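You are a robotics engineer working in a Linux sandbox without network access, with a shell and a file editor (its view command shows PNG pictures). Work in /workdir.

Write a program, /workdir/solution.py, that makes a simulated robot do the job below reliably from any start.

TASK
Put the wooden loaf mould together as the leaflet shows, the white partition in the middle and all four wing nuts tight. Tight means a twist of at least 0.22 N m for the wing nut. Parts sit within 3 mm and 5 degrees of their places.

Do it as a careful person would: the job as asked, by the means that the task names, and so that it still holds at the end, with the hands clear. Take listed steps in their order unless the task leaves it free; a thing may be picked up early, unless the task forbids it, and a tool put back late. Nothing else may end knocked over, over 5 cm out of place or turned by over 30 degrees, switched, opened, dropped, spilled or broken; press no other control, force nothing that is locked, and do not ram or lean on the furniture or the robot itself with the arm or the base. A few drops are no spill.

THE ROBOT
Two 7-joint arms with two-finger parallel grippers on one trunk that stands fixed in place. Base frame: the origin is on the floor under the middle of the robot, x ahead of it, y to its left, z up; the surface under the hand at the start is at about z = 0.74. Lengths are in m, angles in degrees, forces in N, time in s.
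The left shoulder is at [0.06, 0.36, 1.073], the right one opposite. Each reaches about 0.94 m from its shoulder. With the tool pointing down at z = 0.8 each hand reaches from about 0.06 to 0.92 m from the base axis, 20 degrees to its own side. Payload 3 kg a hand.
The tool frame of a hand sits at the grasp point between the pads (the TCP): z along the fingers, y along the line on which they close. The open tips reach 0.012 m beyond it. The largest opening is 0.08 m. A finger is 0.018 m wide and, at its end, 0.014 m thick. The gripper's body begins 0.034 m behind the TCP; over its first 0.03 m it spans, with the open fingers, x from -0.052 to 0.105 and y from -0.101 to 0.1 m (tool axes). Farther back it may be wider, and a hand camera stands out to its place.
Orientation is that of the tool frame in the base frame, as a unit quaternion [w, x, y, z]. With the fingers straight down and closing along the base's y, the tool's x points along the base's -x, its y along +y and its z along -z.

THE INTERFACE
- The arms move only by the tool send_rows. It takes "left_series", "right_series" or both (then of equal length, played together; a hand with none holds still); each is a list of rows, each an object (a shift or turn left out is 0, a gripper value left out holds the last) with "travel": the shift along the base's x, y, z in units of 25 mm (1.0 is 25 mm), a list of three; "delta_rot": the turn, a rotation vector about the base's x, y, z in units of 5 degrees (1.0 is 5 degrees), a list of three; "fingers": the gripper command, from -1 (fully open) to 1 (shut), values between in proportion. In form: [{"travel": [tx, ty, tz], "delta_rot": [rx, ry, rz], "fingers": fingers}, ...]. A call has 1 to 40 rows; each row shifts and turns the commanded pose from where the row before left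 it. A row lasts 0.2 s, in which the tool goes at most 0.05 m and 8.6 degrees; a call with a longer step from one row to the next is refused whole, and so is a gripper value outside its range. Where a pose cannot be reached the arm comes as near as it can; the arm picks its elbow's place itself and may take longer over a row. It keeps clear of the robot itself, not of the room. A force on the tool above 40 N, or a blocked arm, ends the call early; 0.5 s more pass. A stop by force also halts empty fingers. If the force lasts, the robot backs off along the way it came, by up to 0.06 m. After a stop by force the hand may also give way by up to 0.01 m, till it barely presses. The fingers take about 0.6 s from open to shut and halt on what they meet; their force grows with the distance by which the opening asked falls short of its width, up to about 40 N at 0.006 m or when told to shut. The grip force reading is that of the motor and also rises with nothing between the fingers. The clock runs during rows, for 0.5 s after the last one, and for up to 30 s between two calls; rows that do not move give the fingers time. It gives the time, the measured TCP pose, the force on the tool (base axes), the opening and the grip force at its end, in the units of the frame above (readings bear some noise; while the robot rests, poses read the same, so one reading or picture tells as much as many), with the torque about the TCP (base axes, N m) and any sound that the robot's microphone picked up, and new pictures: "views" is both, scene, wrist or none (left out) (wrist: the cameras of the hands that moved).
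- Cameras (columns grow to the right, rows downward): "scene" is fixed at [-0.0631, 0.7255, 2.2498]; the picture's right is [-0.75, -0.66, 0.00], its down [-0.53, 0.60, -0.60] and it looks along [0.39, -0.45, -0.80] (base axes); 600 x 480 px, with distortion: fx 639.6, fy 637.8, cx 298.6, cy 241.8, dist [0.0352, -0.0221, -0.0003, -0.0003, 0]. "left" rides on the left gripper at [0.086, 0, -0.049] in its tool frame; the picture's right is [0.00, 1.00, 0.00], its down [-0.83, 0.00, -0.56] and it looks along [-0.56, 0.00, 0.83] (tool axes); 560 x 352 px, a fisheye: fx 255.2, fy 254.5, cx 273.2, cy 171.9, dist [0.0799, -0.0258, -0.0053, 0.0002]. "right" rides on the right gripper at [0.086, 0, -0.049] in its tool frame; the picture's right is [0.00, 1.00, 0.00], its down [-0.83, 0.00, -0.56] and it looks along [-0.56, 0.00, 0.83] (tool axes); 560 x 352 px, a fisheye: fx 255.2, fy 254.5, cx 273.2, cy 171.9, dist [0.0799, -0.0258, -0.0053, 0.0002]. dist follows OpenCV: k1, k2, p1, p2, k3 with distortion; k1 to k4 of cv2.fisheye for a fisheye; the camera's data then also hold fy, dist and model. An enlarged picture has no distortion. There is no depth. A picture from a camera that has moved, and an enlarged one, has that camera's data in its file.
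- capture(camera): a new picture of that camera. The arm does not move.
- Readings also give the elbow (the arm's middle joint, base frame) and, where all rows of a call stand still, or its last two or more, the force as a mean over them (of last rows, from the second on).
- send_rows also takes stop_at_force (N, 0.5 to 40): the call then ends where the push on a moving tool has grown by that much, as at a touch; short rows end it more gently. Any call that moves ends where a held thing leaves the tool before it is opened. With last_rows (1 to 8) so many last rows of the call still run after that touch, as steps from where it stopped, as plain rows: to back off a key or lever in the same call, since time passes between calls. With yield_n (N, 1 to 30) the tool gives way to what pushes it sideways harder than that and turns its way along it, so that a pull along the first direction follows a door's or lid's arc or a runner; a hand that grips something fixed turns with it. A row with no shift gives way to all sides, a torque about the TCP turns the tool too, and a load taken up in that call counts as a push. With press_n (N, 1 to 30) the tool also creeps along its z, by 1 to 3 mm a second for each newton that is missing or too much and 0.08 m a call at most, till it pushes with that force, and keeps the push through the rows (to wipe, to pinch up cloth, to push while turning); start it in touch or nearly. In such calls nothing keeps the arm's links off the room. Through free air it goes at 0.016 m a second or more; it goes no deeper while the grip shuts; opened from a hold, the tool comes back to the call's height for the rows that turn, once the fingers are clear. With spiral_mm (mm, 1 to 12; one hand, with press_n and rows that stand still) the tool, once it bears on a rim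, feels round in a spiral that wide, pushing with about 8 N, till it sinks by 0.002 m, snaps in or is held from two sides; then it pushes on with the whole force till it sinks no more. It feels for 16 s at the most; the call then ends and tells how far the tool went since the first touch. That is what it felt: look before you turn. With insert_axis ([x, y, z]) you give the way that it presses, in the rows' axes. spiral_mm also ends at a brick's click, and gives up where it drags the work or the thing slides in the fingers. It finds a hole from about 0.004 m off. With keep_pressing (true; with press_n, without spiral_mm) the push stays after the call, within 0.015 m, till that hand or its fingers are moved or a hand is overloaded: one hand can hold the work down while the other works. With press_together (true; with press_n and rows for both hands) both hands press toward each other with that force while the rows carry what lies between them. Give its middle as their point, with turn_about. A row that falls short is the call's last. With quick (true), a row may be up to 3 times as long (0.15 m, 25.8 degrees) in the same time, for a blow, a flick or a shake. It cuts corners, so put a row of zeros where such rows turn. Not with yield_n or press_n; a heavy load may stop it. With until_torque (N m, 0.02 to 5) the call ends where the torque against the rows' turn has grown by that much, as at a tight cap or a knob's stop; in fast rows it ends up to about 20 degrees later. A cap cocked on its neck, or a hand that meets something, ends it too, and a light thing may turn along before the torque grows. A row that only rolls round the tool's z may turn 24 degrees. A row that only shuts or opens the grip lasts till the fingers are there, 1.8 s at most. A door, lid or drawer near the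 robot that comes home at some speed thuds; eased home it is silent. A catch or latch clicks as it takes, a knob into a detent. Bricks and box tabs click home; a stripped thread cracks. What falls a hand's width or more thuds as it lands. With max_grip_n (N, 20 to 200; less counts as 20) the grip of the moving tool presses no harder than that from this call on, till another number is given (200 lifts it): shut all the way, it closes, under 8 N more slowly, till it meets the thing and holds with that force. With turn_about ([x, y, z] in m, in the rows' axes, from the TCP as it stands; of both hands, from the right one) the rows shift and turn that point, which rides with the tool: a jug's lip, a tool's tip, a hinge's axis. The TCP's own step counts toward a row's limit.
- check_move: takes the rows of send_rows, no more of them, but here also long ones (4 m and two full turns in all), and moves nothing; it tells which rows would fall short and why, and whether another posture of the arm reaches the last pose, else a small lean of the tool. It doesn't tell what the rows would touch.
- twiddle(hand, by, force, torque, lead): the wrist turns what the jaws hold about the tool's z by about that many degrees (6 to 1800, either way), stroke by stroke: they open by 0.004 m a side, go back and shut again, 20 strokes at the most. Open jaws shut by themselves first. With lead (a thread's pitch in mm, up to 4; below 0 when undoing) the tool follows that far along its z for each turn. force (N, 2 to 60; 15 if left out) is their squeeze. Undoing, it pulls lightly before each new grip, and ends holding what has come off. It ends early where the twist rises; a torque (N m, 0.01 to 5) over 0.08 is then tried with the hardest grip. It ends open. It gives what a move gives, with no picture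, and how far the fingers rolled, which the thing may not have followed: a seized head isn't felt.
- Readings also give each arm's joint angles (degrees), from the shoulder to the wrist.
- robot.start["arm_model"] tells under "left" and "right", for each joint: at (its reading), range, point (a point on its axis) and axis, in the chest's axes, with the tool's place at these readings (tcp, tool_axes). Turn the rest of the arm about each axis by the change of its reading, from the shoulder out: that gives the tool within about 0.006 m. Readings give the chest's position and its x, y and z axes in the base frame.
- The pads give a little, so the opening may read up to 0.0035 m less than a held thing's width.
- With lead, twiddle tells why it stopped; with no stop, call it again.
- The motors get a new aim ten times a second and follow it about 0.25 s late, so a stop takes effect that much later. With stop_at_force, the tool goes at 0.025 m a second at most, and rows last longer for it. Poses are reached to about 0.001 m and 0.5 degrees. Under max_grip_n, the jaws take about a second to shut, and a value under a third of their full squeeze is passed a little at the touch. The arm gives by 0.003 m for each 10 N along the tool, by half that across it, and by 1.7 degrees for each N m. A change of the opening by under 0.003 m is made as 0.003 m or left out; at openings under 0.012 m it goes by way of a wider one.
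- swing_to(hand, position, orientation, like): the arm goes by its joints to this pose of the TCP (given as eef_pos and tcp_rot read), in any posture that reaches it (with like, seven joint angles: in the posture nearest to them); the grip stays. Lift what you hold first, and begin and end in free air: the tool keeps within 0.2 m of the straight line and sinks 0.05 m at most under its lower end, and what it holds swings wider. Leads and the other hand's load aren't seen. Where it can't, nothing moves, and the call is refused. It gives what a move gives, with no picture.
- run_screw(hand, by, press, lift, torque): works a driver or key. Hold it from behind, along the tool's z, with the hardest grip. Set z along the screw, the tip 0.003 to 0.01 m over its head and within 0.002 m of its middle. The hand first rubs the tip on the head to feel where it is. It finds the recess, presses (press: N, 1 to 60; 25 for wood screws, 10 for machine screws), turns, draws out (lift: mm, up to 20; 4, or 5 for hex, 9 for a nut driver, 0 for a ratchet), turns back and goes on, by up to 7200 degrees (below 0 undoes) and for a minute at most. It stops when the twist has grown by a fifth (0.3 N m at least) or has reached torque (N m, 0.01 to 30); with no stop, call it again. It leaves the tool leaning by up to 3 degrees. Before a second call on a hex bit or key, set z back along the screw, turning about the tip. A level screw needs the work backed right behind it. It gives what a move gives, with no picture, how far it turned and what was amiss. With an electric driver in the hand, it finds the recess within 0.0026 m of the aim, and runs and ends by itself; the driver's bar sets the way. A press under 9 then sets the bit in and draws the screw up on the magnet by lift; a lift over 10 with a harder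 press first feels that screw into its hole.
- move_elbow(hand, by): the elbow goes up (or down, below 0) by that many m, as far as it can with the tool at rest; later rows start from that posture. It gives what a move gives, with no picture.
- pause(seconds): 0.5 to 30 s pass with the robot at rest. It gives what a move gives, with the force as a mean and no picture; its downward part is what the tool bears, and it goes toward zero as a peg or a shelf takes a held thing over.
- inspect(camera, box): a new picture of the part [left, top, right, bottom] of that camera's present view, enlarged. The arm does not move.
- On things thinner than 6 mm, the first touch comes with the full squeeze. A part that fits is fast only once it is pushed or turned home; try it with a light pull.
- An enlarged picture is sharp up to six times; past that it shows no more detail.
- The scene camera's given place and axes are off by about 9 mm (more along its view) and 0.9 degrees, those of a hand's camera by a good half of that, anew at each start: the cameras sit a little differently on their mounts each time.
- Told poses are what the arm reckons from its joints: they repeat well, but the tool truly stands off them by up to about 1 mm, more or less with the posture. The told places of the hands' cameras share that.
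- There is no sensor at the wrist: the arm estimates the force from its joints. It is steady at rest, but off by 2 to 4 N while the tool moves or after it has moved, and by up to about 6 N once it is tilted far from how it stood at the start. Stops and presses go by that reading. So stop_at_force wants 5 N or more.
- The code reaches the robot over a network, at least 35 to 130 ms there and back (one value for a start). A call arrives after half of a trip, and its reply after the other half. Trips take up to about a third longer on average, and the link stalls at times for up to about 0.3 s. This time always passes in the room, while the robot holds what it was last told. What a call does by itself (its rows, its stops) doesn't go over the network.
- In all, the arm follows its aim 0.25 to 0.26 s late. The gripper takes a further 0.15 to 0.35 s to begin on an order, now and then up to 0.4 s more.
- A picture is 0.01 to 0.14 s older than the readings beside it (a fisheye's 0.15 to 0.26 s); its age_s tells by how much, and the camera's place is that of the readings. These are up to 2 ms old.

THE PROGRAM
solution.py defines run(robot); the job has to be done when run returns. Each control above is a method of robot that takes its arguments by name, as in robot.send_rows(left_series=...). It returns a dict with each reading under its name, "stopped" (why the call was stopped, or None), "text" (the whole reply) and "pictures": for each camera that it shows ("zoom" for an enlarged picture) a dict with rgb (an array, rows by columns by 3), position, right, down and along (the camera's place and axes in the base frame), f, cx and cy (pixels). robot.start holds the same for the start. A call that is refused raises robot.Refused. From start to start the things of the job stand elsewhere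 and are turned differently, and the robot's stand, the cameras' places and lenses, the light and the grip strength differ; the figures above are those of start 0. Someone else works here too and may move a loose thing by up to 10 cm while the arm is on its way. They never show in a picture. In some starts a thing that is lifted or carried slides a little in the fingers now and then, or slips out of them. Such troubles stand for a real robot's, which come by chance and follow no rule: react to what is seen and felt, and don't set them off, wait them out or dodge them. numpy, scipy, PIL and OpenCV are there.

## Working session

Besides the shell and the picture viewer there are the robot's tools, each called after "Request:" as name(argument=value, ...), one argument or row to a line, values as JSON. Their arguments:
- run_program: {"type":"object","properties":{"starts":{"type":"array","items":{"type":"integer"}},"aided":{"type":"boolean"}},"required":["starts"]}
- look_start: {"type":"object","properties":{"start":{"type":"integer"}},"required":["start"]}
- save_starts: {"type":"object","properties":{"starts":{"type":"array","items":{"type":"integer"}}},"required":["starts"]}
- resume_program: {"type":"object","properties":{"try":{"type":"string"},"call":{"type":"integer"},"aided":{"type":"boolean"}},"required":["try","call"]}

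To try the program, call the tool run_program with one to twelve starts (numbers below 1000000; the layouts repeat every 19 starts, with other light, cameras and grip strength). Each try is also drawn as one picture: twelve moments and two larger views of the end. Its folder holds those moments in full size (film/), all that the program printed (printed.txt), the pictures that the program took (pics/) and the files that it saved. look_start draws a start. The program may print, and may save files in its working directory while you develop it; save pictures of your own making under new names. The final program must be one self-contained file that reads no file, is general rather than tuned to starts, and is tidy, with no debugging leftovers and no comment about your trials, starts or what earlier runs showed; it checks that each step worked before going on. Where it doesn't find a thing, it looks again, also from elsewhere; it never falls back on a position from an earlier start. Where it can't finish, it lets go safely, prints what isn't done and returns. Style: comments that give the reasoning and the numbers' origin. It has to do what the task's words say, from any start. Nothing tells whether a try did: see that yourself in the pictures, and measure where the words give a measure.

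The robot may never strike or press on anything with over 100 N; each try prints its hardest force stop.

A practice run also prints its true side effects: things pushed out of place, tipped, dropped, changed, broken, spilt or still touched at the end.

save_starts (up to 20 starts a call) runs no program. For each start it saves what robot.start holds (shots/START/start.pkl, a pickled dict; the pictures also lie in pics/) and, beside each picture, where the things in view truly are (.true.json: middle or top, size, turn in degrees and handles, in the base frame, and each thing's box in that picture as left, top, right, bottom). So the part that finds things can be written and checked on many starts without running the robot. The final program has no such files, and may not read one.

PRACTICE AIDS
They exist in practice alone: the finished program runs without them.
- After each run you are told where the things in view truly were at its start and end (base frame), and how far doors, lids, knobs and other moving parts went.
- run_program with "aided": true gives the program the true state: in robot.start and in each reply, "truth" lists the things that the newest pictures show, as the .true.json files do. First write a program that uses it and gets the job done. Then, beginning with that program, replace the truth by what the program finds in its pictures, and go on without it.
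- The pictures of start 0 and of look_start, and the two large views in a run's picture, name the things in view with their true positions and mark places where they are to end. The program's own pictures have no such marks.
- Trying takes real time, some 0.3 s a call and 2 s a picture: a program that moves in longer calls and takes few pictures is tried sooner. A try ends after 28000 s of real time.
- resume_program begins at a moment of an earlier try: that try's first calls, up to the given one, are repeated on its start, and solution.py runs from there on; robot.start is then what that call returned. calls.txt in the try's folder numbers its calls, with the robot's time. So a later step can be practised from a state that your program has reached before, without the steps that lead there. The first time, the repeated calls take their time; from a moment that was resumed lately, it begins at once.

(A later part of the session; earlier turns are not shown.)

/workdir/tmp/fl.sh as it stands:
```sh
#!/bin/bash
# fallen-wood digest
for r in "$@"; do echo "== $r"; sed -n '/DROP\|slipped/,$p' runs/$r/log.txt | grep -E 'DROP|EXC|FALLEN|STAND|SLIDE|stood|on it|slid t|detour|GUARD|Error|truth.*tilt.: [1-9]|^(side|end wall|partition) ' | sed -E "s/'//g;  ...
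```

```bash
cd /workdir; sed -i 's/|aside|stood|on it|slid|/|stood|on it|slid t|detour|/' tmp/fl.sh; tmp/fl.sh 025_start{2,5,8,10,12,14}
```

```text
== 025_start2
put_next > put_side > travel > line > send > send > call: the side slipped out of the fingers
   truth {grooved side, [0.632, 0.203, 0.822], yaw: -92.0, tilt: 25, 
   truth {end wall, [0.608, 0.307, 0.779], yaw: -90.0, tilt: 9, 
survey > survey > find_parts > find_parts: not all the wooden parts were found
GUARD dev guard
== 025_start5
== 025_start8
DROP side [0.5266,0.323 ,0.9489]
put_next > put_side > travel > line > send: harness drop
FALLEN side [0.504 ,0.3252,0.8124] [0.3 ,0.13,0.95] 0.7374
FALLEN end wall [0.6037,0.3122,0.7407] [0.01,1.  ,0.04] 0.5027
   truth {grooved side, [0.504, 0.325, 0.812], yaw: 62.0, tilt: 19, 
   truth {end wall, [0.538, 0.425, 0.779], yaw: -92.0, tilt: 10, 
STAND side right lean 9 [-0.   , 0.   , 0.055] 0.038 [47.,59.,13.,52.,-3.,67.,-9.] 0
   stood -0.1 t=267.0 [ 0.6138,-0.3361, 0.8007] F [-0.8,-1. ,-1.9] T [ 0.17,-0.21, 0.11] op 0.0240 q7 -20 
stand_up > slide_out: no hand can take the partition
   truth {end wall, [0.538, 0.425, 0.779], yaw: -92.0, tilt: 9, 
side right [0.   ,0.   ,0.053] 0.04 1.442
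side right [0.   ,0.   ,0.053] 0.04 1.831
end wall left [0.   ,0.   ,0.053] 0.026 0.6225
end wall right [0.   ,0.   ,0.053] 0.026 0.9541
partition right [0.   ,0.   ,0.053] 0.026 1.515
DROP partition [ 0.5298,-0.3176, 0.9204]
put_next > put_wall > travel > line > send: harness drop
partition right [0.   ,0.   ,0.053] 0.026 1.514
GUARD wood done
== 025_start10
DROP side [ 0.7381,-0.1256, 0.9231]
put_next > put_side > travel > line > send: harness drop
   truth {grooved side, [0.722, -0.157, 0.776], yaw: 85.0, tilt: 1, 
side right [0.04 ,0.   ,0.053] 0.04 4.073
end wall right [0.   ,0.   ,0.053] 0.026 0.8234
end wall left [0.   ,0.   ,0.053] 0.026 1.149
partition right [0.   ,0.   ,0.053] 0.026 1.13
DROP partition [ 0.6825,-0.366 , 1.1621]
put_next > put_wall > travel > line > send: harness drop
   truth {loaf partition, [0.989, -0.537, 0.745], yaw: 102.0, tilt: 90, 
survey > survey > park > travel > detour: there is no clear way for the hand
GUARD dev guard
== 025_start12
DROP side [0.7468,0.1834,1.1586]
put_next > put_side > travel > line > send: harness drop
   detour 262 10
   truth {grooved side, [0.795, 0.18, 0.762], yaw: 29.0, tilt: 91, 
survey > survey > find_parts > find_parts: not all the wooden parts were found
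GUARD dev guard
== 025_start14
DROP end wall [0.6373,0.3201,0.8594]
stand_up > put_aside > travel > line > send: harness drop
STAND end wall left lean 12 [ 0.03 ,-0.   , 0.064] 0.017 [   4.,  30.,   4., 102.,   1.,  61.,-170.] 0
   stood 0.0 t=262.9 [0.4829,0.2679,0.8092] F [ 0.1,-0.8, 2.5] T [-0.08,-0.15, 0.01] op 0.0094 q7 -194 
side right [0.   ,0.   ,0.053] 0.04 0.8037
side left [0.   ,0.   ,0.053] 0.04 1.324
end wall left [0.   ,0.   ,0.053] 0.026 1.028
DROP end wall [0.3936,0.2818,0.8702]
put_next > put_wall > travel > line > send: harness drop
survey > survey > find_parts > find_parts: not all the wooden parts were found
   truth {end wall, [0.479, 0.317, 0.005], yaw: 81.0, tilt: 90, 
GUARD dev guard
```

```bash
cd /workdir; grep -n -B9 -A8 'DROP partition' runs/025_start10/log.txt | cut -c1-170; tail -12 runs/025_start10/calls.txt | head -0; awk '$2>325 && $2<350' runs/025_start10/calls.txt | tr '\n' ';'; grep -h 'top 1\.[1-9]\|top 1\.0[0-7]\|top 0.9[7-9]' runs/025*/log.txt | cut -c1-140 | head -20; tail -5 runs/025_start5/log.txt | cut -c1-200
```

```text
122-   push 0.5 t=380.0 [0.6245,0.0484,0.8082] F [ 1. ,-1.9, 3.7] T [0.04,0.2 ,0.06] op 0.0096 q7 -140 stopped in row 13 (l
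123-partition right [0.   ,0.   ,0.053] 0.026 1.13
124-   travel t 390.4 [0.33,0.52,1.08] top 1.08 off 0.5 0.3 elbow 0.10 sunk 0.02 q7 13
125-   travel t 395.6 [ 0.6089,-0.4376, 0.8882] top 1.08 off 1.0 0.3 elbow 0.15 sunk 0.04 q7 29
126-   refit [-0.5245, 0.8495,-0.104 ] [-0.  ,-0.  , 0.17] 0.8075 48
127-   [k027]
128-   shut t=404.4 [ 0.6082,-0.4385, 0.7985] F [0.3,0.6,0.9] T [-0.31,-0.03,-0.2 ] op 0.0096 q7 -140 
129-   hold [ 0.9286, 0.0758,-0.9136] [ 0.12,-0.12,-0.12] 0.6406 56 op 0.0096 1
130-   [k028]
131:DROP partition [ 0.6825,-0.366 , 1.1621]
132-EXC carry_on > put_next > put_wall > travel > line > send: harness drop
133-TROUBLE 2 t 414
134-PRINT harness drop; looking again
135-CHECKPOINT pre3 t 414
136-   travel t 414 [ 0.33,-0.52, 1.08] top 1.08 off 393.3 30.5 elbow 0.23 sunk -0.04 q7 16
137-   truth {'name': 'grooved side', 'centre': [0.569, -0.047, 0.79], 'yaw': -91.0, 'tilt': 0, 'foot_top_z': [0.757, 0.823]}
138-   truth {'name': 'end wall', 'centre': [0.624, 0.048, 0.79], 'yaw': 89.0, 'tilt': 0, 'foot_top_z': [0.757, 0.823]}
139-   truth {'name': 'grooved side', 'centre': [0.674, -0.049, 0.79], 'yaw': 89.0, 'tilt': 0, 'foot_top_z': [0.757, 0.823]}
192 325.6 s send_rows;193 326.6 s pause;194 326.7 s capture;195 326.8 s inspect;196 326.9 s inspect;197 328.3 s send_rows;198 329.9 s send_rows;199 331.2 s send_rows;200 332.8 s send_rows;201 334.5 s send_rows;202 337.8 s send_rows;203 338.9 s send_rows;204 340.5 s send_rows;205 346.3 s send_rows;   travel t 46.5 [0.33,0.52,1.08] top 1.11 off 0.9 0.3 elbow 0.01 sunk 0.00 q7 2
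   travel t 112.3 [ 0.33,-0.52, 1.08] top 1.11 off 0.1 0.2 elbow 0.01 sunk 0.00 q7 2
   travel t 175.5 [ 0.33,-0.52, 1.08] top 1.11 off 0.4 0.2 elbow 0.02 sunk 0.00 q7 3
   travel t 216.1 [0.33,0.52,1.08] top 1.11 off 0.4 0.2 elbow 0.04 sunk 0.01 q7 5
   travel t 3.9 [0.33,0.52,1.08] top 1.11 off 0.3 0.2 elbow 0.01 sunk 0.00 q7 1
   travel t 8 [ 0.33,-0.52, 1.08] top 1.12 off 0.4 0.0 elbow 0.03 sunk 0.00 q7 4
   travel t 49.5 [0.33,0.52,1.08] top 1.11 off 0.7 0.3 elbow 0.02 sunk 0.00 q7 2
   travel t 225.5 [0.33,0.52,1.08] top 1.11 off 0.9 0.1 elbow 0.04 sunk 0.01 q7 5
   travel t 297 [ 0.33,-0.52, 1.08] top 1.11 off 0.4 0.2 elbow 0.04 sunk 0.01 q7 5
   travel t 337.8 [0.33,0.52,1.08] top 1.12 off 0.2 0.3 elbow 0.01 sunk 0.00 q7 2
   travel t 410.5 [ 0.33,-0.52, 1.08] top 1.12 off 0.4 0.2 elbow 0.01 sunk 0.00 q7 1
   travel t 450.6 [0.33,0.52,1.08] top 1.11 off 0.4 0.2 elbow 0.01 sunk 0.00 q7 2
   travel t 521.4 [ 0.33,-0.52, 1.08] top 1.11 off 0.5 0.3 elbow 0.01 sunk 0.00 q7 2
   travel t 561.2 [0.33,0.52,1.08] top 1.11 off 0.5 0.2 elbow 0.04 sunk 0.01 q7 5
   travel t 631.2 [ 0.33,-0.52, 1.08] top 1.11 off 0.6 0.3 elbow 0.04 sunk 0.01 q7 5
   travel t 672 [0.33,0.52,1.08] top 1.12 off 0.2 0.3 elbow 0.01 sunk 0.00 q7 2
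   travel t 743 [ 0.33,-0.52, 1.08] top 1.12 off 0.4 0.3 elbow 0.01 sunk 0.00 q7 1
   travel t 783.2 [0.33,0.52,1.08] top 1.11 off 0.5 0.2 elbow 0.01 sunk 0.00 q7 2
   travel t 4.2 [0.33,0.52,1.08] top 1.10 off 0.6 0.2 elbow 0.01 sunk 0.00 q7 2
   travel t 7.8 [ 0.33,-0.52, 1.08] top 1.10 off 0.3 0.3 elbow 0.02 sunk 0.00 q7 2
   truth {'name': 'end wall', 'centre': [0.706, -0.242, 0.779], 'yaw': -93.0, 'tilt': 0, 'foot_top_z': [0.746, 0.812]}
   truth {'name': 'loaf partition', 'centre': [0.702, -0.311, 0.779], 'yaw': -93.0, 'tilt': 0, 'foot_top_z': [0.746, 0.812]}
   truth {'name': 'right mould parts board', 'centre': [0.666, -0.234, 0.749], 'yaw': -93.0, 'tilt': 0, 'foot_top_z': [0.74, 0.758]}
EXC carry_on > stand_up > slide_out: no hand can take the end wall
GUARD dev guard
```

```bash
cd /workdir; wc -l src/*.py; cat tmp/mk.sh; cat src/00_head.py src/10_cam.py src/11_boxes.py
```

```text
    96 src/00_head.py
    93 src/10_cam.py
    60 src/11_boxes.py
   165 src/12_fit.py
   121 src/13_parts.py
    83 src/15_cal.py
    82 src/16_nutfind.py
    67 src/17_find.py
   127 src/18_things.py
    64 src/20_kin.py
   242 src/30_arm.py
   185 src/40_bench.py
   242 src/50_wood.py
   183 src/55_right.py
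   267 src/60_nuts.py
   269 src/70_screw.py
  2346 total
#!/bin/bash
cd /workdir; cat src/[0-9]*.py tmp/devlog.py $1 > solution.py; python3 -m py_compile solution.py
from itertools import islice, permutations, product

import cv2
import numpy as np
from scipy.optimize import least_squares
from scipy.spatial.transform import Rotation as Rot

cv2.setNumThreads(1)
X, Y, Z = np.eye(3)
DOWN = np.diag([-1.0, 1.0, -1.0])       # fingers straight down, closing along the base's y
CAMERA = np.array([0.086, 0.0, -0.049])  # the hand camera's place in the tool frame
CAMERA_LEAN = 34.2                      # it looks this far off the tool's z, toward the fingers


class Trouble(Exception):
    """A step did not work."""


class Lost(Trouble):
    """A thing is not where it was, so the table has to be looked over again."""


def turn(axis, degrees):
    return Rot.from_rotvec(np.radians(degrees) * unit(np.asarray(axis, float))).as_matrix()


def unit(v):
    return v / (np.linalg.norm(v, axis=-1, keepdims=True) + 1e-12)


def rotvec(R):
    """A rotation as a vector in degrees."""
    return np.degrees(Rot.from_matrix(R).as_rotvec())


def angle(a, b):
    return np.degrees(np.arccos(np.clip(unit(a) @ unit(b), -1, 1)))


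def heading(v):
    return np.degrees(np.arctan2(v[1], v[0]))


class Pose:
    """A frame: its origin p and its axes, the columns of R."""
    def __init__(self, p=(0, 0, 0), R=np.eye(3)):
        self.p, self.R = np.array(p, float), np.array(R, float)

    def __matmul__(self, other):
        return Pose(self.p + self.R @ other.p, self.R @ other.R)

    def __call__(self, points):
        return np.asarray(points) @ self.R.T + self.p

    def inv(self):
        return Pose(-self.R.T @ self.p, self.R.T)

    def moved(self, shift):
        return Pose(self.p + shift, self.R)

    def back(self, way):
        """Drawn back along its own z, as a hand from its grip."""
        return self.moved(-way * self.R[:, 2])

    def turned(self, axis, degrees):
        return Pose(self.p, turn(axis, degrees) @ self.R)

    def toward(self, other, share):
        step = Rot.from_rotvec(np.radians(rotvec(other.R @ self.R.T)) * share).as_matrix()
        return Pose(self.p + share * (other.p - self.p), step @ self.R)

    def gap(self, other):
        """Distance (m) and angle (degrees) to another pose."""
        return np.linalg.norm(other.p - self.p), np.linalg.norm(rotvec(other.R @ self.R.T))


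def tilt(pose):
    return angle(pose.R[:, 2], Z)


def flat(x, y, z, yaw):
    return Pose([x, y, z], turn(Z, yaw))


def facing(point, eye):
    """A frame at the point with its z toward the eye."""
    z = unit(eye - point)
    x = unit(np.cross(Y if abs(z[1]) < 0.9 else X, z))
    return Pose(point, np.array([x, np.cross(z, x), z]).T)


def hand_axes(yaw, lean=0.0):
    """Fingers down, turned by yaw, then leaning so that the camera looks more steeply down."""
    return turn(Z, yaw) @ turn(Y, lean) @ DOWN


MOUNT = turn(Y, -CAMERA_LEAN) @ np.array([Y, -X, Z]).T  # the camera's axes in the tool frame


class View:
    """One picture with its camera's pose, corrected by the mount's measured error."""
    def __init__(self, pic, fix=np.zeros(6), tcp=None, opening=None):
        self.pic, self.opening, self.tool = pic, opening, None
        self.rgb = np.ascontiguousarray(pic['rgb'])
        self.h, self.w = self.rgb.shape[:2]
        self.f = np.array([pic['f'], pic.get('fy', pic['f'])], float)
        self.c = np.array([pic['cx'], pic['cy']]) - 0.5  # told from the picture's corner, not its first pixel
        self.model = pic.get('model')
        self.k = np.array(pic.get('dist', np.zeros(5)), float)
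        u, _, vt = np.linalg.svd(np.array([pic['right'], pic['down'], pic['along']], float).T)
        self.told = np.array(pic['position'], float), u @ vt
        if tcp is not None:
            # The told place and the told TCP differ by up to 1 mm; moves go by the TCP, so it rules.
            self.tool = Pose(tcp, u @ vt @ MOUNT.T)
            self.told = self.tool(CAMERA), u @ vt
        self.blurred = {}
        self.correct(fix)

    def correct(self, fix):
        p, R = self.told
        self.p, self.R = p + R @ fix[:3], R @ Rot.from_rotvec(fix[3:]).as_matrix()
        return self

    def pixel(self, v):
        """Pixels of points given in the camera's own axes."""
        x, y, z = v[..., 0], v[..., 1], v[..., 2]
        k = self.k
        if self.model == 'fisheye':
            r = np.hypot(x, y) + 1e-12
            t = np.arctan2(r, z)
            t2 = np.minimum(t, 1.3) ** 2
            s = t * (1 + t2 * (k[0] + t2 * (k[1] + t2 * (k[2] + t2 * k[3])))) / r
        else:
            s = 1 / np.maximum(z, 1e-4)
            if self.model == 'radial':
                r2 = np.minimum((x * x + y * y) * s * s, 1.0)
                s = s * (1 + r2 * (k[0] + r2 * k[1]))
        return np.stack([x * s * self.f[0] + self.c[0], y * s * self.f[1] + self.c[1]], -1)

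    def project(self, X):
        return self.pixel((np.asarray(X) - self.p) @ self.R)

    def bearing(self, uv):
        """Unit rays of pixels in the camera's own axes."""
        m = (np.asarray(uv, float) - self.c) / self.f
        r = np.linalg.norm(m, axis=-1, keepdims=True) + 1e-12
        k = self.k
        if self.model == 'fisheye':
            t = r.copy()
            for _ in range(8):
                t2 = np.minimum(t, 1.3) ** 2
                t = r / (1 + t2 * (k[0] + t2 * (k[1] + t2 * (k[2] + t2 * k[3]))))
        else:
            t = r.copy()
            if self.model == 'radial':
                for _ in range(5):
                    t = r / (1 + t * t * (k[0] + t * t * k[1]))
            t = np.arctan(t)
        return np.concatenate([m / r * np.sin(t), np.cos(t)], -1)

    def ray(self, uv):
        return self.bearing(uv) @ self.R.T

    def on_plane(self, uv, z):
        d = self.ray(uv)
        return self.p + d * ((z - self.p[2]) / d[..., 2:])

    def inside(self, points):
        """Which points lie in the picture, within the lens circle and short of the hand's body."""
        v = (points - self.p) @ self.R
        uv = self.pixel(v)
        ok = (uv > 3).all(-1) & (uv < [self.w - 4, self.h - 4]).all(-1)
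        return ok & (unit(v)[..., 2] > 0.47) & (v[..., 1] < 0.72 * v[..., 2])

    def tones(self, blur):
        """Log colours, in which an edge is as strong in shade as in light; blur in px."""
        blur = 0.8 * 2 ** int(np.clip(np.round(np.log2(blur / 0.8)), 0, 3))
        if blur not in self.blurred:
            self.blurred[blur] = cv2.GaussianBlur(np.log(self.rgb + np.float32(20)), (0, 0), blur)
        return self.blurred[blur], blur


def sample(image, uv):
    """An image's values at these pixels, of any array shape."""
    grid = uv.reshape(-1, uv.shape[-2], 2).astype(np.float32)
    values = cv2.remap(image, grid, None, cv2.INTER_LINEAR, borderMode=cv2.BORDER_REPLICATE)
    return values.reshape(uv.shape[:-1] + image.shape[2:])


class Boxes:
    """A body as boxes, each given by its low and high corner, to keep things clear of each other."""
    def __init__(self, *corners):
        corners = np.reshape(np.array(corners, float), (-1, 2, 3))
        self.middle, self.half = corners.mean(1), np.abs(corners[:, 1] - corners[:, 0]) / 2
        self.axes = np.tile(np.eye(3), (len(corners), 1, 1))  # as rows

    def at(self, pose):
        moved = Boxes()
        moved.middle, moved.half, moved.axes = pose(self.middle), self.half, self.axes @ pose.R.T
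        return moved

    def widened(self, by):
        """Upright boxes, made wider to all sides but no higher."""
        wide = self.at(Pose())
        wide.half = self.half + [by, by, 0]
        return wide

    def __add__(self, other):
        both = Boxes()
        both.middle, both.half, both.axes = (np.concatenate([getattr(self, name), getattr(other, name)])
                                             for name in ('middle', 'half', 'axes'))
        return both

    def __iter__(self):
        for middle, half, axes in zip(self.middle, self.half, self.axes):
            yield Boxes([-half, half]).at(Pose(middle, axes.T))

    def gap(self, other, far=0.03):
        """The least gap to another body, up to far and below 0 if they overlap: by separating axes."""
        spans = [np.einsum('nij,ni->nj', np.abs(body.axes), body.half) for body in (self, other)]
        apart = other.middle - self.middle[:, None]
        i, j = np.nonzero((np.abs(apart) - spans[0][:, None] - spans[1]).max(2) < far)
        a, b = self.axes[i], other.axes[j]
        ways = np.concatenate([a, b, unit(np.cross(a[:, :, None], b[:, None]).reshape(-1, 9, 3) + 1e-9)], 1)
        reach = sum(np.abs(ways @ axes.transpose(0, 2, 1)) @ half[..., None]
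                    for axes, half in ((a, self.half[i]), (b, other.half[j])))
        return float((np.abs(ways @ apart[i, j][..., None]) - reach).max(1).min(initial=far))


def rod(a, b, radius):
    """A box round the line from a to b."""
    return Boxes([(-radius,) * 3, (radius, radius, np.linalg.norm(b - a) + radius)]).at(facing(a, b))


def bulk(things):
    return sum((thing.body for thing in things), Boxes())


def finger_corners(opening):
    """Both fingers in the tool frame: the pad, the slanting shank, the root."""
    return [np.sort([[-x, s * (opening / 2 + y0), z0], [x, s * (opening / 2 + y1), z1]], 0) for s in (-1, 1)
            for x, y0, y1, z0, z1 in ((0.009, 0, 0.014, -0.007, 0.0124), (0.009, 0.007, 0.02, -0.016, -0.007),
                                      (0.011, 0.011, 0.027, -0.04, -0.016))]


# The gripper's body, rounded toward the fingers, the wrist's last link and the camera.
HAND = (Boxes([(-0.04, -0.101, -0.045), (0.04, 0.101, -0.034)], [(-0.052, -0.101, -0.13), (0.052, 0.101, -0.045)],
              [(-0.05, -0.05, -0.3), (0.05, 0.05, -0.13)])
        + Boxes([(-0.03, -0.011, -0.06), (0.03, 0.03, 0.002)]).at(Pose(CAMERA, MOUNT)))
```

```bash
cd /workdir; cat src/12_fit.py src/13_parts.py
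```

```text
class Shape:
    """A thing as the edges that it shows and the convex solids that hide them."""
    def __init__(self, spacing, *corners):
        self.spacing, self.cones, self.solids = spacing, [], []
        self.body = Boxes(*corners)
        self.marks = np.zeros((0, 4, 3))  # point, tangent and the normals of the two faces that meet

    def edge(self, a, b, face, other=None, spacing=None):
        a, b = np.array(a, float), np.array(b, float)
        n = max(1, int(round(np.linalg.norm(b - a) / (spacing or self.spacing))))
        rest = [unit(b - a), face, face if other is None else other]
        self.marks = np.r_[self.marks, [[a + (b - a) * (i + 0.5) / n, *rest] for i in range(n)]]

    def ring(self, centre, radius, face, rim=False, n=16):
        """A level circle: a hole's mouth, or with rim a round body's edge."""
        for a in np.arange(n) * 2 * np.pi / n:
            out = np.array([np.cos(a), np.sin(a), 0])
            self.marks = np.r_[self.marks, [[centre + radius * out, np.cross(Z, out), face, out if rim else face]]]

    def solid(self, normals, points):
        normals = unit(np.array(normals, float))
        self.solids.append((normals, (normals * points).sum(1)))

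    def block(self, low, high):
        self.solid([X, Y, Z, -X, -Y, -Z], np.array([high] * 3 + [low] * 3, float))

    def box(self, low, high, skip=()):
        """A box with its twelve edges, less those between the pairs of faces in skip."""
        ends = np.array([low, high], float)
        for i, j, k in ((0, 1, 2), (1, 2, 0), (2, 0, 1)):
            for u in (0, 1):
                for v in (0, 1):
                    if {'-+'[u] + 'xyz'[j], '-+'[v] + 'xyz'[k]} not in skip:
                        line = ends.copy()
                        line[:, j], line[:, k] = ends[u, j], ends[v, k]
                        self.edge(*line, np.eye(3)[j] * (2 * u - 1), np.eye(3)[k] * (2 * v - 1))
        self.block(low, high)

    def add(self, other, pose):
        """Take in another shape that stands upright at this pose."""
        self.marks = np.r_[self.marks, other.marks @ pose.R.T + np.outer([1, 0, 0, 0], pose.p)]
        self.cones += [(pose(foot), *sizes) for foot, *sizes in other.cones]
        self.solids += [(n @ pose.R.T, offsets + n @ pose.R.T @ pose.p) for n, offsets in other.solids]
        self.body += other.body.at(pose)

    def hides(self, points, eye, margin):
        """Which points the solids, grown by margin, hide from the eye (all in the shape's frame)."""
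        hidden = np.zeros(len(points), bool)
        for normals, offsets in self.solids:
            out, rate = points @ normals.T - offsets - margin, (eye - points) @ normals.T
            at = -out / np.where(np.abs(rate) < 1e-9, 1e-9, rate)
            enter = np.where(rate <= -1e-9, at, 0).max(1, initial=0)
            hidden |= enter < np.where(rate > -1e-9, at, 1).min(1, initial=1)
        return hidden

    def seen_from(self, eye):
        """Points and tangents of the edges that show from there, outlines of round parts included."""
        points, tangents, face, other = self.marks.transpose(1, 0, 2)
        sight = unit(eye - points)
        keep = ((face * sight).sum(1) > 0.03) | ((other * sight).sum(1) > 0.03)
        points, tangents = [points[keep]], [tangents[keep]]
        for foot, r0, height, r1, n in self.cones:
            d = eye - foot
            cosine = (r0 + (r1 - r0) * d[2] / height) / (np.hypot(d[0], d[1]) + 1e-9)
            if abs(cosine) < 0.95:
                for side in (-1, 1):
                    a = np.arctan2(d[1], d[0]) + side * np.arccos(cosine)
                    out = np.array([np.cos(a), np.sin(a), 0])
                    run = (r1 - r0) * out + height * Z
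                    points.append(foot + r0 * out + np.outer((np.arange(n) + 0.5) / n, run))
                    tangents.append(np.tile(unit(run), (n, 1)))
        points, tangents = np.concatenate(points), np.concatenate(tangents)
        keep = ~self.hides(points, eye, -0.0002) & (np.abs((tangents * unit(eye - points)).sum(1)) < 0.96)
        return points[keep], tangents[keep]


def finger_shape(opening):
    shape = Shape(0.002)
    for low, high in finger_corners(opening):
        shape.block(low, high)
    return shape


def in_the_open(view, points, others=(), fingers=True):
    """Which points the view shows, past the fingers and the other (shape, pose) pairs."""
    ok = view.inside(points)
    screens = list(others) + ([(finger_shape(view.opening), view.tool)] if fingers and view.tool else [])
    for shape, pose in screens:
        back = pose.inv()
        ok &= ~shape.hides(back(points), back(view.p), 0.0006)
    return ok


def find_edges(view, points, tangents, reach):
    """Look across each expected edge, reach (m) either way, for a step in colour.

    Gives the found pixel, the edge's normal there, metres per pixel and the step's strength (0 to 1).
    """
    uv = view.project(points)
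    along = unit(view.project(points + 1e-4 * tangents) - uv)
    across = along[:, ::-1] * [1, -1]
    scale = np.linalg.norm(points - view.p, axis=1) / view.f[0]
    step = np.maximum(reach / scale / 8, 0.3)
    tones, blur = view.tones(np.median(step) * 0.9)
    offsets = np.arange(-10, 11)[:, None, None] * step[:, None, None, None] * across[:, None, None]
    spread = np.array([-1.5, 0, 1.5])[:, None] * blur * along[:, None, None]
    profile = sample(tones, uv[:, None, None] + offsets + spread).mean(2)
    rise = np.linalg.norm(profile[:, 2:] - profile[:, :-2], axis=2) / (2 * step[:, None]) * blur
    low, mid, high = rise[:, :-2], rise[:, 1:-1], rise[:, 2:]
    strength = mid ** 2 / (mid ** 2 + 0.04 ** 2) * ((mid >= low) & (mid > high))  # grain gives about 0.01
    k = (strength * mid ** 0.25 * np.exp(-(np.arange(-8, 9) / 8) ** 2)).argmax(1)
    low, mid, high, strength = (a[np.arange(len(k)), k] for a in (low, mid, high, strength))
    peak = (k - 8 + np.clip((low - high) / (2 * (low - 2 * mid + high) - 1e-9), -0.5, 0.5)) * step
    return uv + peak[:, None] * across, across, scale, strength


def edge_sightings(shape, pose, views, reach, others=(), fingers=True):
    sightings = []
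    for view in views:
        points, tangents = shape.seen_from(pose.inv()(view.p))
        keep = in_the_open(view, pose(points), others, fingers)
        if keep.sum() > 3:
            found = find_edges(view, pose(points[keep]), tangents[keep] @ pose.R.T, reach)
            sightings.append((view, points[keep], *found))
    return sightings


def edge_misses(sightings, pose):
    """How far (m) each expected edge lies off the found one."""
    return np.concatenate([((view.project(pose(points)) - uv) * across).sum(1) * scale
                           for view, points, uv, across, scale, _ in sightings])


def nudged(pose, change):
    return Pose(pose.p + change[:3], cv2.Rodrigues(np.array(change[3:], float))[0] @ pose.R)


def fit(shape, pose, views, reaches, slack, others=(), axes=np.eye(3)):
    """Draw the shape's edges onto those in the views, looking less far each round.

    slack: how far the pose may well be off, in m along and degrees about the axes.
    Gives the pose, the share of its edges that were found in place, and their number.
    """
    axes = np.kron(np.eye(2), axes)
    stiff = axes @ np.diag(np.r_[slack[:3], np.radians(slack[3:])] ** -2.0) @ axes.T
    prior = pose
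    for reach in reaches:
        sightings = edge_sightings(shape, pose, views, reach, others)
        if not sightings:
            return pose, 0.0, 0
        scale, strength = (np.concatenate([s[i] for s in sightings]) for i in (4, 5))
        noise = np.maximum(0.3 * reach, 0.6 * scale)
        miss = edge_misses(sightings, pose)
        J = np.array([edge_misses(sightings, nudged(pose, e * 1e-5)) - miss for e in np.eye(6)]).T / 1e-5
        off = np.r_[pose.p - prior.p, np.radians(rotvec(pose.R @ prior.R.T))]
        change = np.zeros(6)
        for _ in range(4):
            # Neighbouring points on an edge share their errors, so each counts as a third.
            weight = strength / (1 + ((miss + J @ change) / noise) ** 2) ** 2 / noise ** 2 / 3
            change = -np.linalg.solve(J.T @ (J * weight[:, None]) + stiff, J.T @ (weight * miss) + stiff @ off)
        pose = nudged(pose, change)
    agree = strength * np.exp(-((miss + J @ change) / (1.5 * noise)) ** 2)
    return pose, float(agree.mean()), len(agree)




# The parts, as measured in enlarged pictures (m). Each frame lies in the middle of the part's foot.
TABLE, BOARD, BASE_TOP, STUD_TOP = 0.74, 0.746, 0.757, 0.832
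HEIGHT, SIDE_HALF, WALL_HALF = 0.066, np.array([0.135, 0.012]), np.array([0.045, 0.005])
BASE_HALF, BOARD_HALF = np.array([0.145, 0.07]), np.array([0.155, 0.11])
SIDE_TOP = BASE_TOP + HEIGHT
STUD_X, STUD_Y, GROOVE_X = 0.118, 0.052, 0.096
STUDS = np.array([[x * STUD_X, y * STUD_Y, STUD_TOP - TABLE] for y in (-1, 1) for x in (-1, 1)])


def base_shape(board=True, foot=BASE_TOP):
    """The base's board and its studs, from the height foot on."""
    plank = [*-BASE_HALF, 0], [*BASE_HALF, BASE_TOP - TABLE]
    shape = Shape(0.008, plank, *[(top * [1, 1, 0] - 0.003 * (X + Y), top + 0.003 * (X + Y)) for top in STUDS])
    if board:
        shape.box(*plank)
    for x, y, z in STUDS:
        length = STUD_TOP - foot - 0.002
        shape.cones.append((np.array([x, y, foot - TABLE + 0.001]), 0.003, length, 0.003, 4 + int(length / 0.012)))
        shape.ring([x, y, z], 0.0021, Z, n=8)
    return shape


def stud_shape():
    """What shows of a stud above a side; its frame lies in the stud's top."""
    shape = Shape(0.001)
    shape.cones.append((-0.0085 * Z, 0.003, 0.0072, 0.003, 8))
    shape.ring(0 * Z, 0.0021, Z, n=12)
    return shape


def side_shape():
    """A side; its grooves are in its +y face."""
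    shape = Shape(0.008, [(*-SIDE_HALF, 0), (*SIDE_HALF, HEIGHT)])
    (x, y), top, half, floor = SIDE_HALF, HEIGHT, 0.0055, SIDE_HALF[1] - 0.006
    shape.edge([-x, -y, top], [x, -y, top], Z, -Y)
    shape.block([-x, -y, 0], [x, floor, top])
    ends = [-x] + [g + s * half for g in (-GROOVE_X, 0, GROOVE_X) for s in (-1, 1)] + [x]
    for a, b in zip(ends[::2], ends[1::2]):
        shape.edge([a, y, top], [b, y, top], Z, Y)
        shape.block([a, 0, 0], [b, y, top])
    for a, b in zip(ends[1::2], ends[2::2]):
        shape.edge([a, floor, top], [b, floor, top], Z, Y, 0.004)
        for at, face in ((a, X), (b, -X)):
            shape.edge([at, floor, top], [at, y, top], Z, face, 0.003)
            shape.edge([at, y, 0.014], [at, y, top], Y, face, 0.016)
    for s in (-1, 1):
        shape.edge([s * x, -y, top], [s * x, y, top], Z, s * X, 0.004)
        shape.ring([s * STUD_X, 0, top - 0.0001], 0.0038, Z, n=12)
        for t in (-1, 1):
            shape.edge([s * x, t * y, 0], [s * x, t * y, top], s * X, t * Y)
    return shape


def wall_shape():
    """An end wall or the partition, with its length along x."""
    shape = Shape(0.005, [(*-WALL_HALF, 0), (*WALL_HALF, HEIGHT)])
    shape.box([*-WALL_HALF, 0], [*WALL_HALF, HEIGHT], [{'-z', s} for s in ('-x', '+x', '-y', '+y')])
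    return shape


def board_shape(slots, pegs, plank=True):
    """A parts board: four cleats round each slot for a wall, and pegs for nuts; both given by their y."""
    top = BOARD - TABLE
    cleats = [np.sort([[x - 0.009, y + s * 0.0055, top], [x + 0.009, y + s * 0.0125, top + 0.012]], 0)
              for y in slots for x in (0.012, 0.068) for s in (-1, 1)]
    pins = [((-0.108, y - 0.003, top), (-0.102, y + 0.003, top + 0.009)) for y in pegs]
    shape = Shape(0.008 if plank else 0.005, [(*-BOARD_HALF, 0), (*BOARD_HALF, top)], *cleats, *pins)
    for corners in cleats:
        shape.box(*corners, [{'-z', s} for s in ('-x', '+x', '-y', '+y')])
    for y in pegs:
        shape.cones.append((np.array([-0.105, y, top]), 0.0025, 0.008, 0.0025, 3))
    if plank:
        shape.box([*-BOARD_HALF, 0], [*BOARD_HALF, top], [{'-z', s} for s in ('-x', '+x', '-y', '+y')])
    return shape


WING = np.array([[6.9, 2.8], [10.9, 4.4], [17.2, 11.2], [17.6, 16.4], [14.5, 19.2], [9.7, 17.5], [5.8, 11.6]]) / 1000
BOSS = (0.0075, 0.0112, 0.006)  # radius at the foot, height, radius at the top
NUT_MIDDLE = 0.010 * Z


def nut_shape(wing=WING, boss=BOSS, half=0.0017):
    """A wing nut: z from its seat to its wings, x along them. The wings' outline is radius, height."""
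    shape = Shape(0.0016, [(-0.007, -0.007, 0), (0.007, 0.007, 0.0112)], [(-0.0176, -0.0017, 0.009), (0.0176, 0.0017, 0.019)],
                  [(-0.012, -0.0017, 0.004), (0.012, 0.0017, 0.009)])
    r0, height, r1 = boss
    shape.ring(0 * Z, r0, -Z, rim=True, n=24)
    shape.ring(0 * Z, 0.0043, -Z, n=12)
    shape.ring(height * Z, r1, Z, rim=True, n=20)
    shape.ring(height * Z, 0.0033, Z, n=8)
    shape.cones.append((0 * Z, r0, height, r1, 7))
    round_ = [turn(Z, a) for a in range(0, 360, 30)]
    shape.solid([Z, -Z] + [R @ [height, 0, r0 - r1] for R in round_],
                [height * Z, 0 * Z] + [R @ [0.97 * r0, 0, 0] for R in round_])
    for s in (-1, 1):
        corners = np.array([[s * r, 0, z] for r, z in wing])
        rims = unit(np.cross(np.diff(corners, axis=0), -s * Y))
        for face in (Y, -Y):
            for a, b, rim in zip(corners, np.roll(corners, -1, 0), [*rims, face]):
                shape.edge(a + half * face, b + half * face, face, rim)
        shape.solid([*rims, Y, -Y, -s * X], [*corners[:-1], half * Y, -half * Y, s * 0.005 * X])
    return shape


def all_round(shape):
    """A side or wall with the edges of its foot too, which show once it has fallen over."""
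    whole, foot = Shape(1), shape.marks[shape.marks[:, 0, 2] > HEIGHT - 0.001]
    whole.add(shape, Pose())
    whole.marks = np.r_[whole.marks, foot * [1, 1, -1] + np.outer([HEIGHT, 0, 0, 0], Z)]
    return whole


BASE, STUD, SIDE, WALL, NUT = base_shape(), stud_shape(), side_shape(), wall_shape(), nut_shape()
WHOLE = {shape: all_round(shape) for shape in (SIDE, WALL)}
MIDDLE = HEIGHT / 2 * Z
LUMP = Shape(1, [(-0.017, -0.017, 0), (0.017, 0.017, 0.02)])  # a nut not yet looked at closely
BOARDS = [board_shape([0.03], [0.065, -0.005]), board_shape([-0.005, -0.075], [0.005, -0.065])]
```

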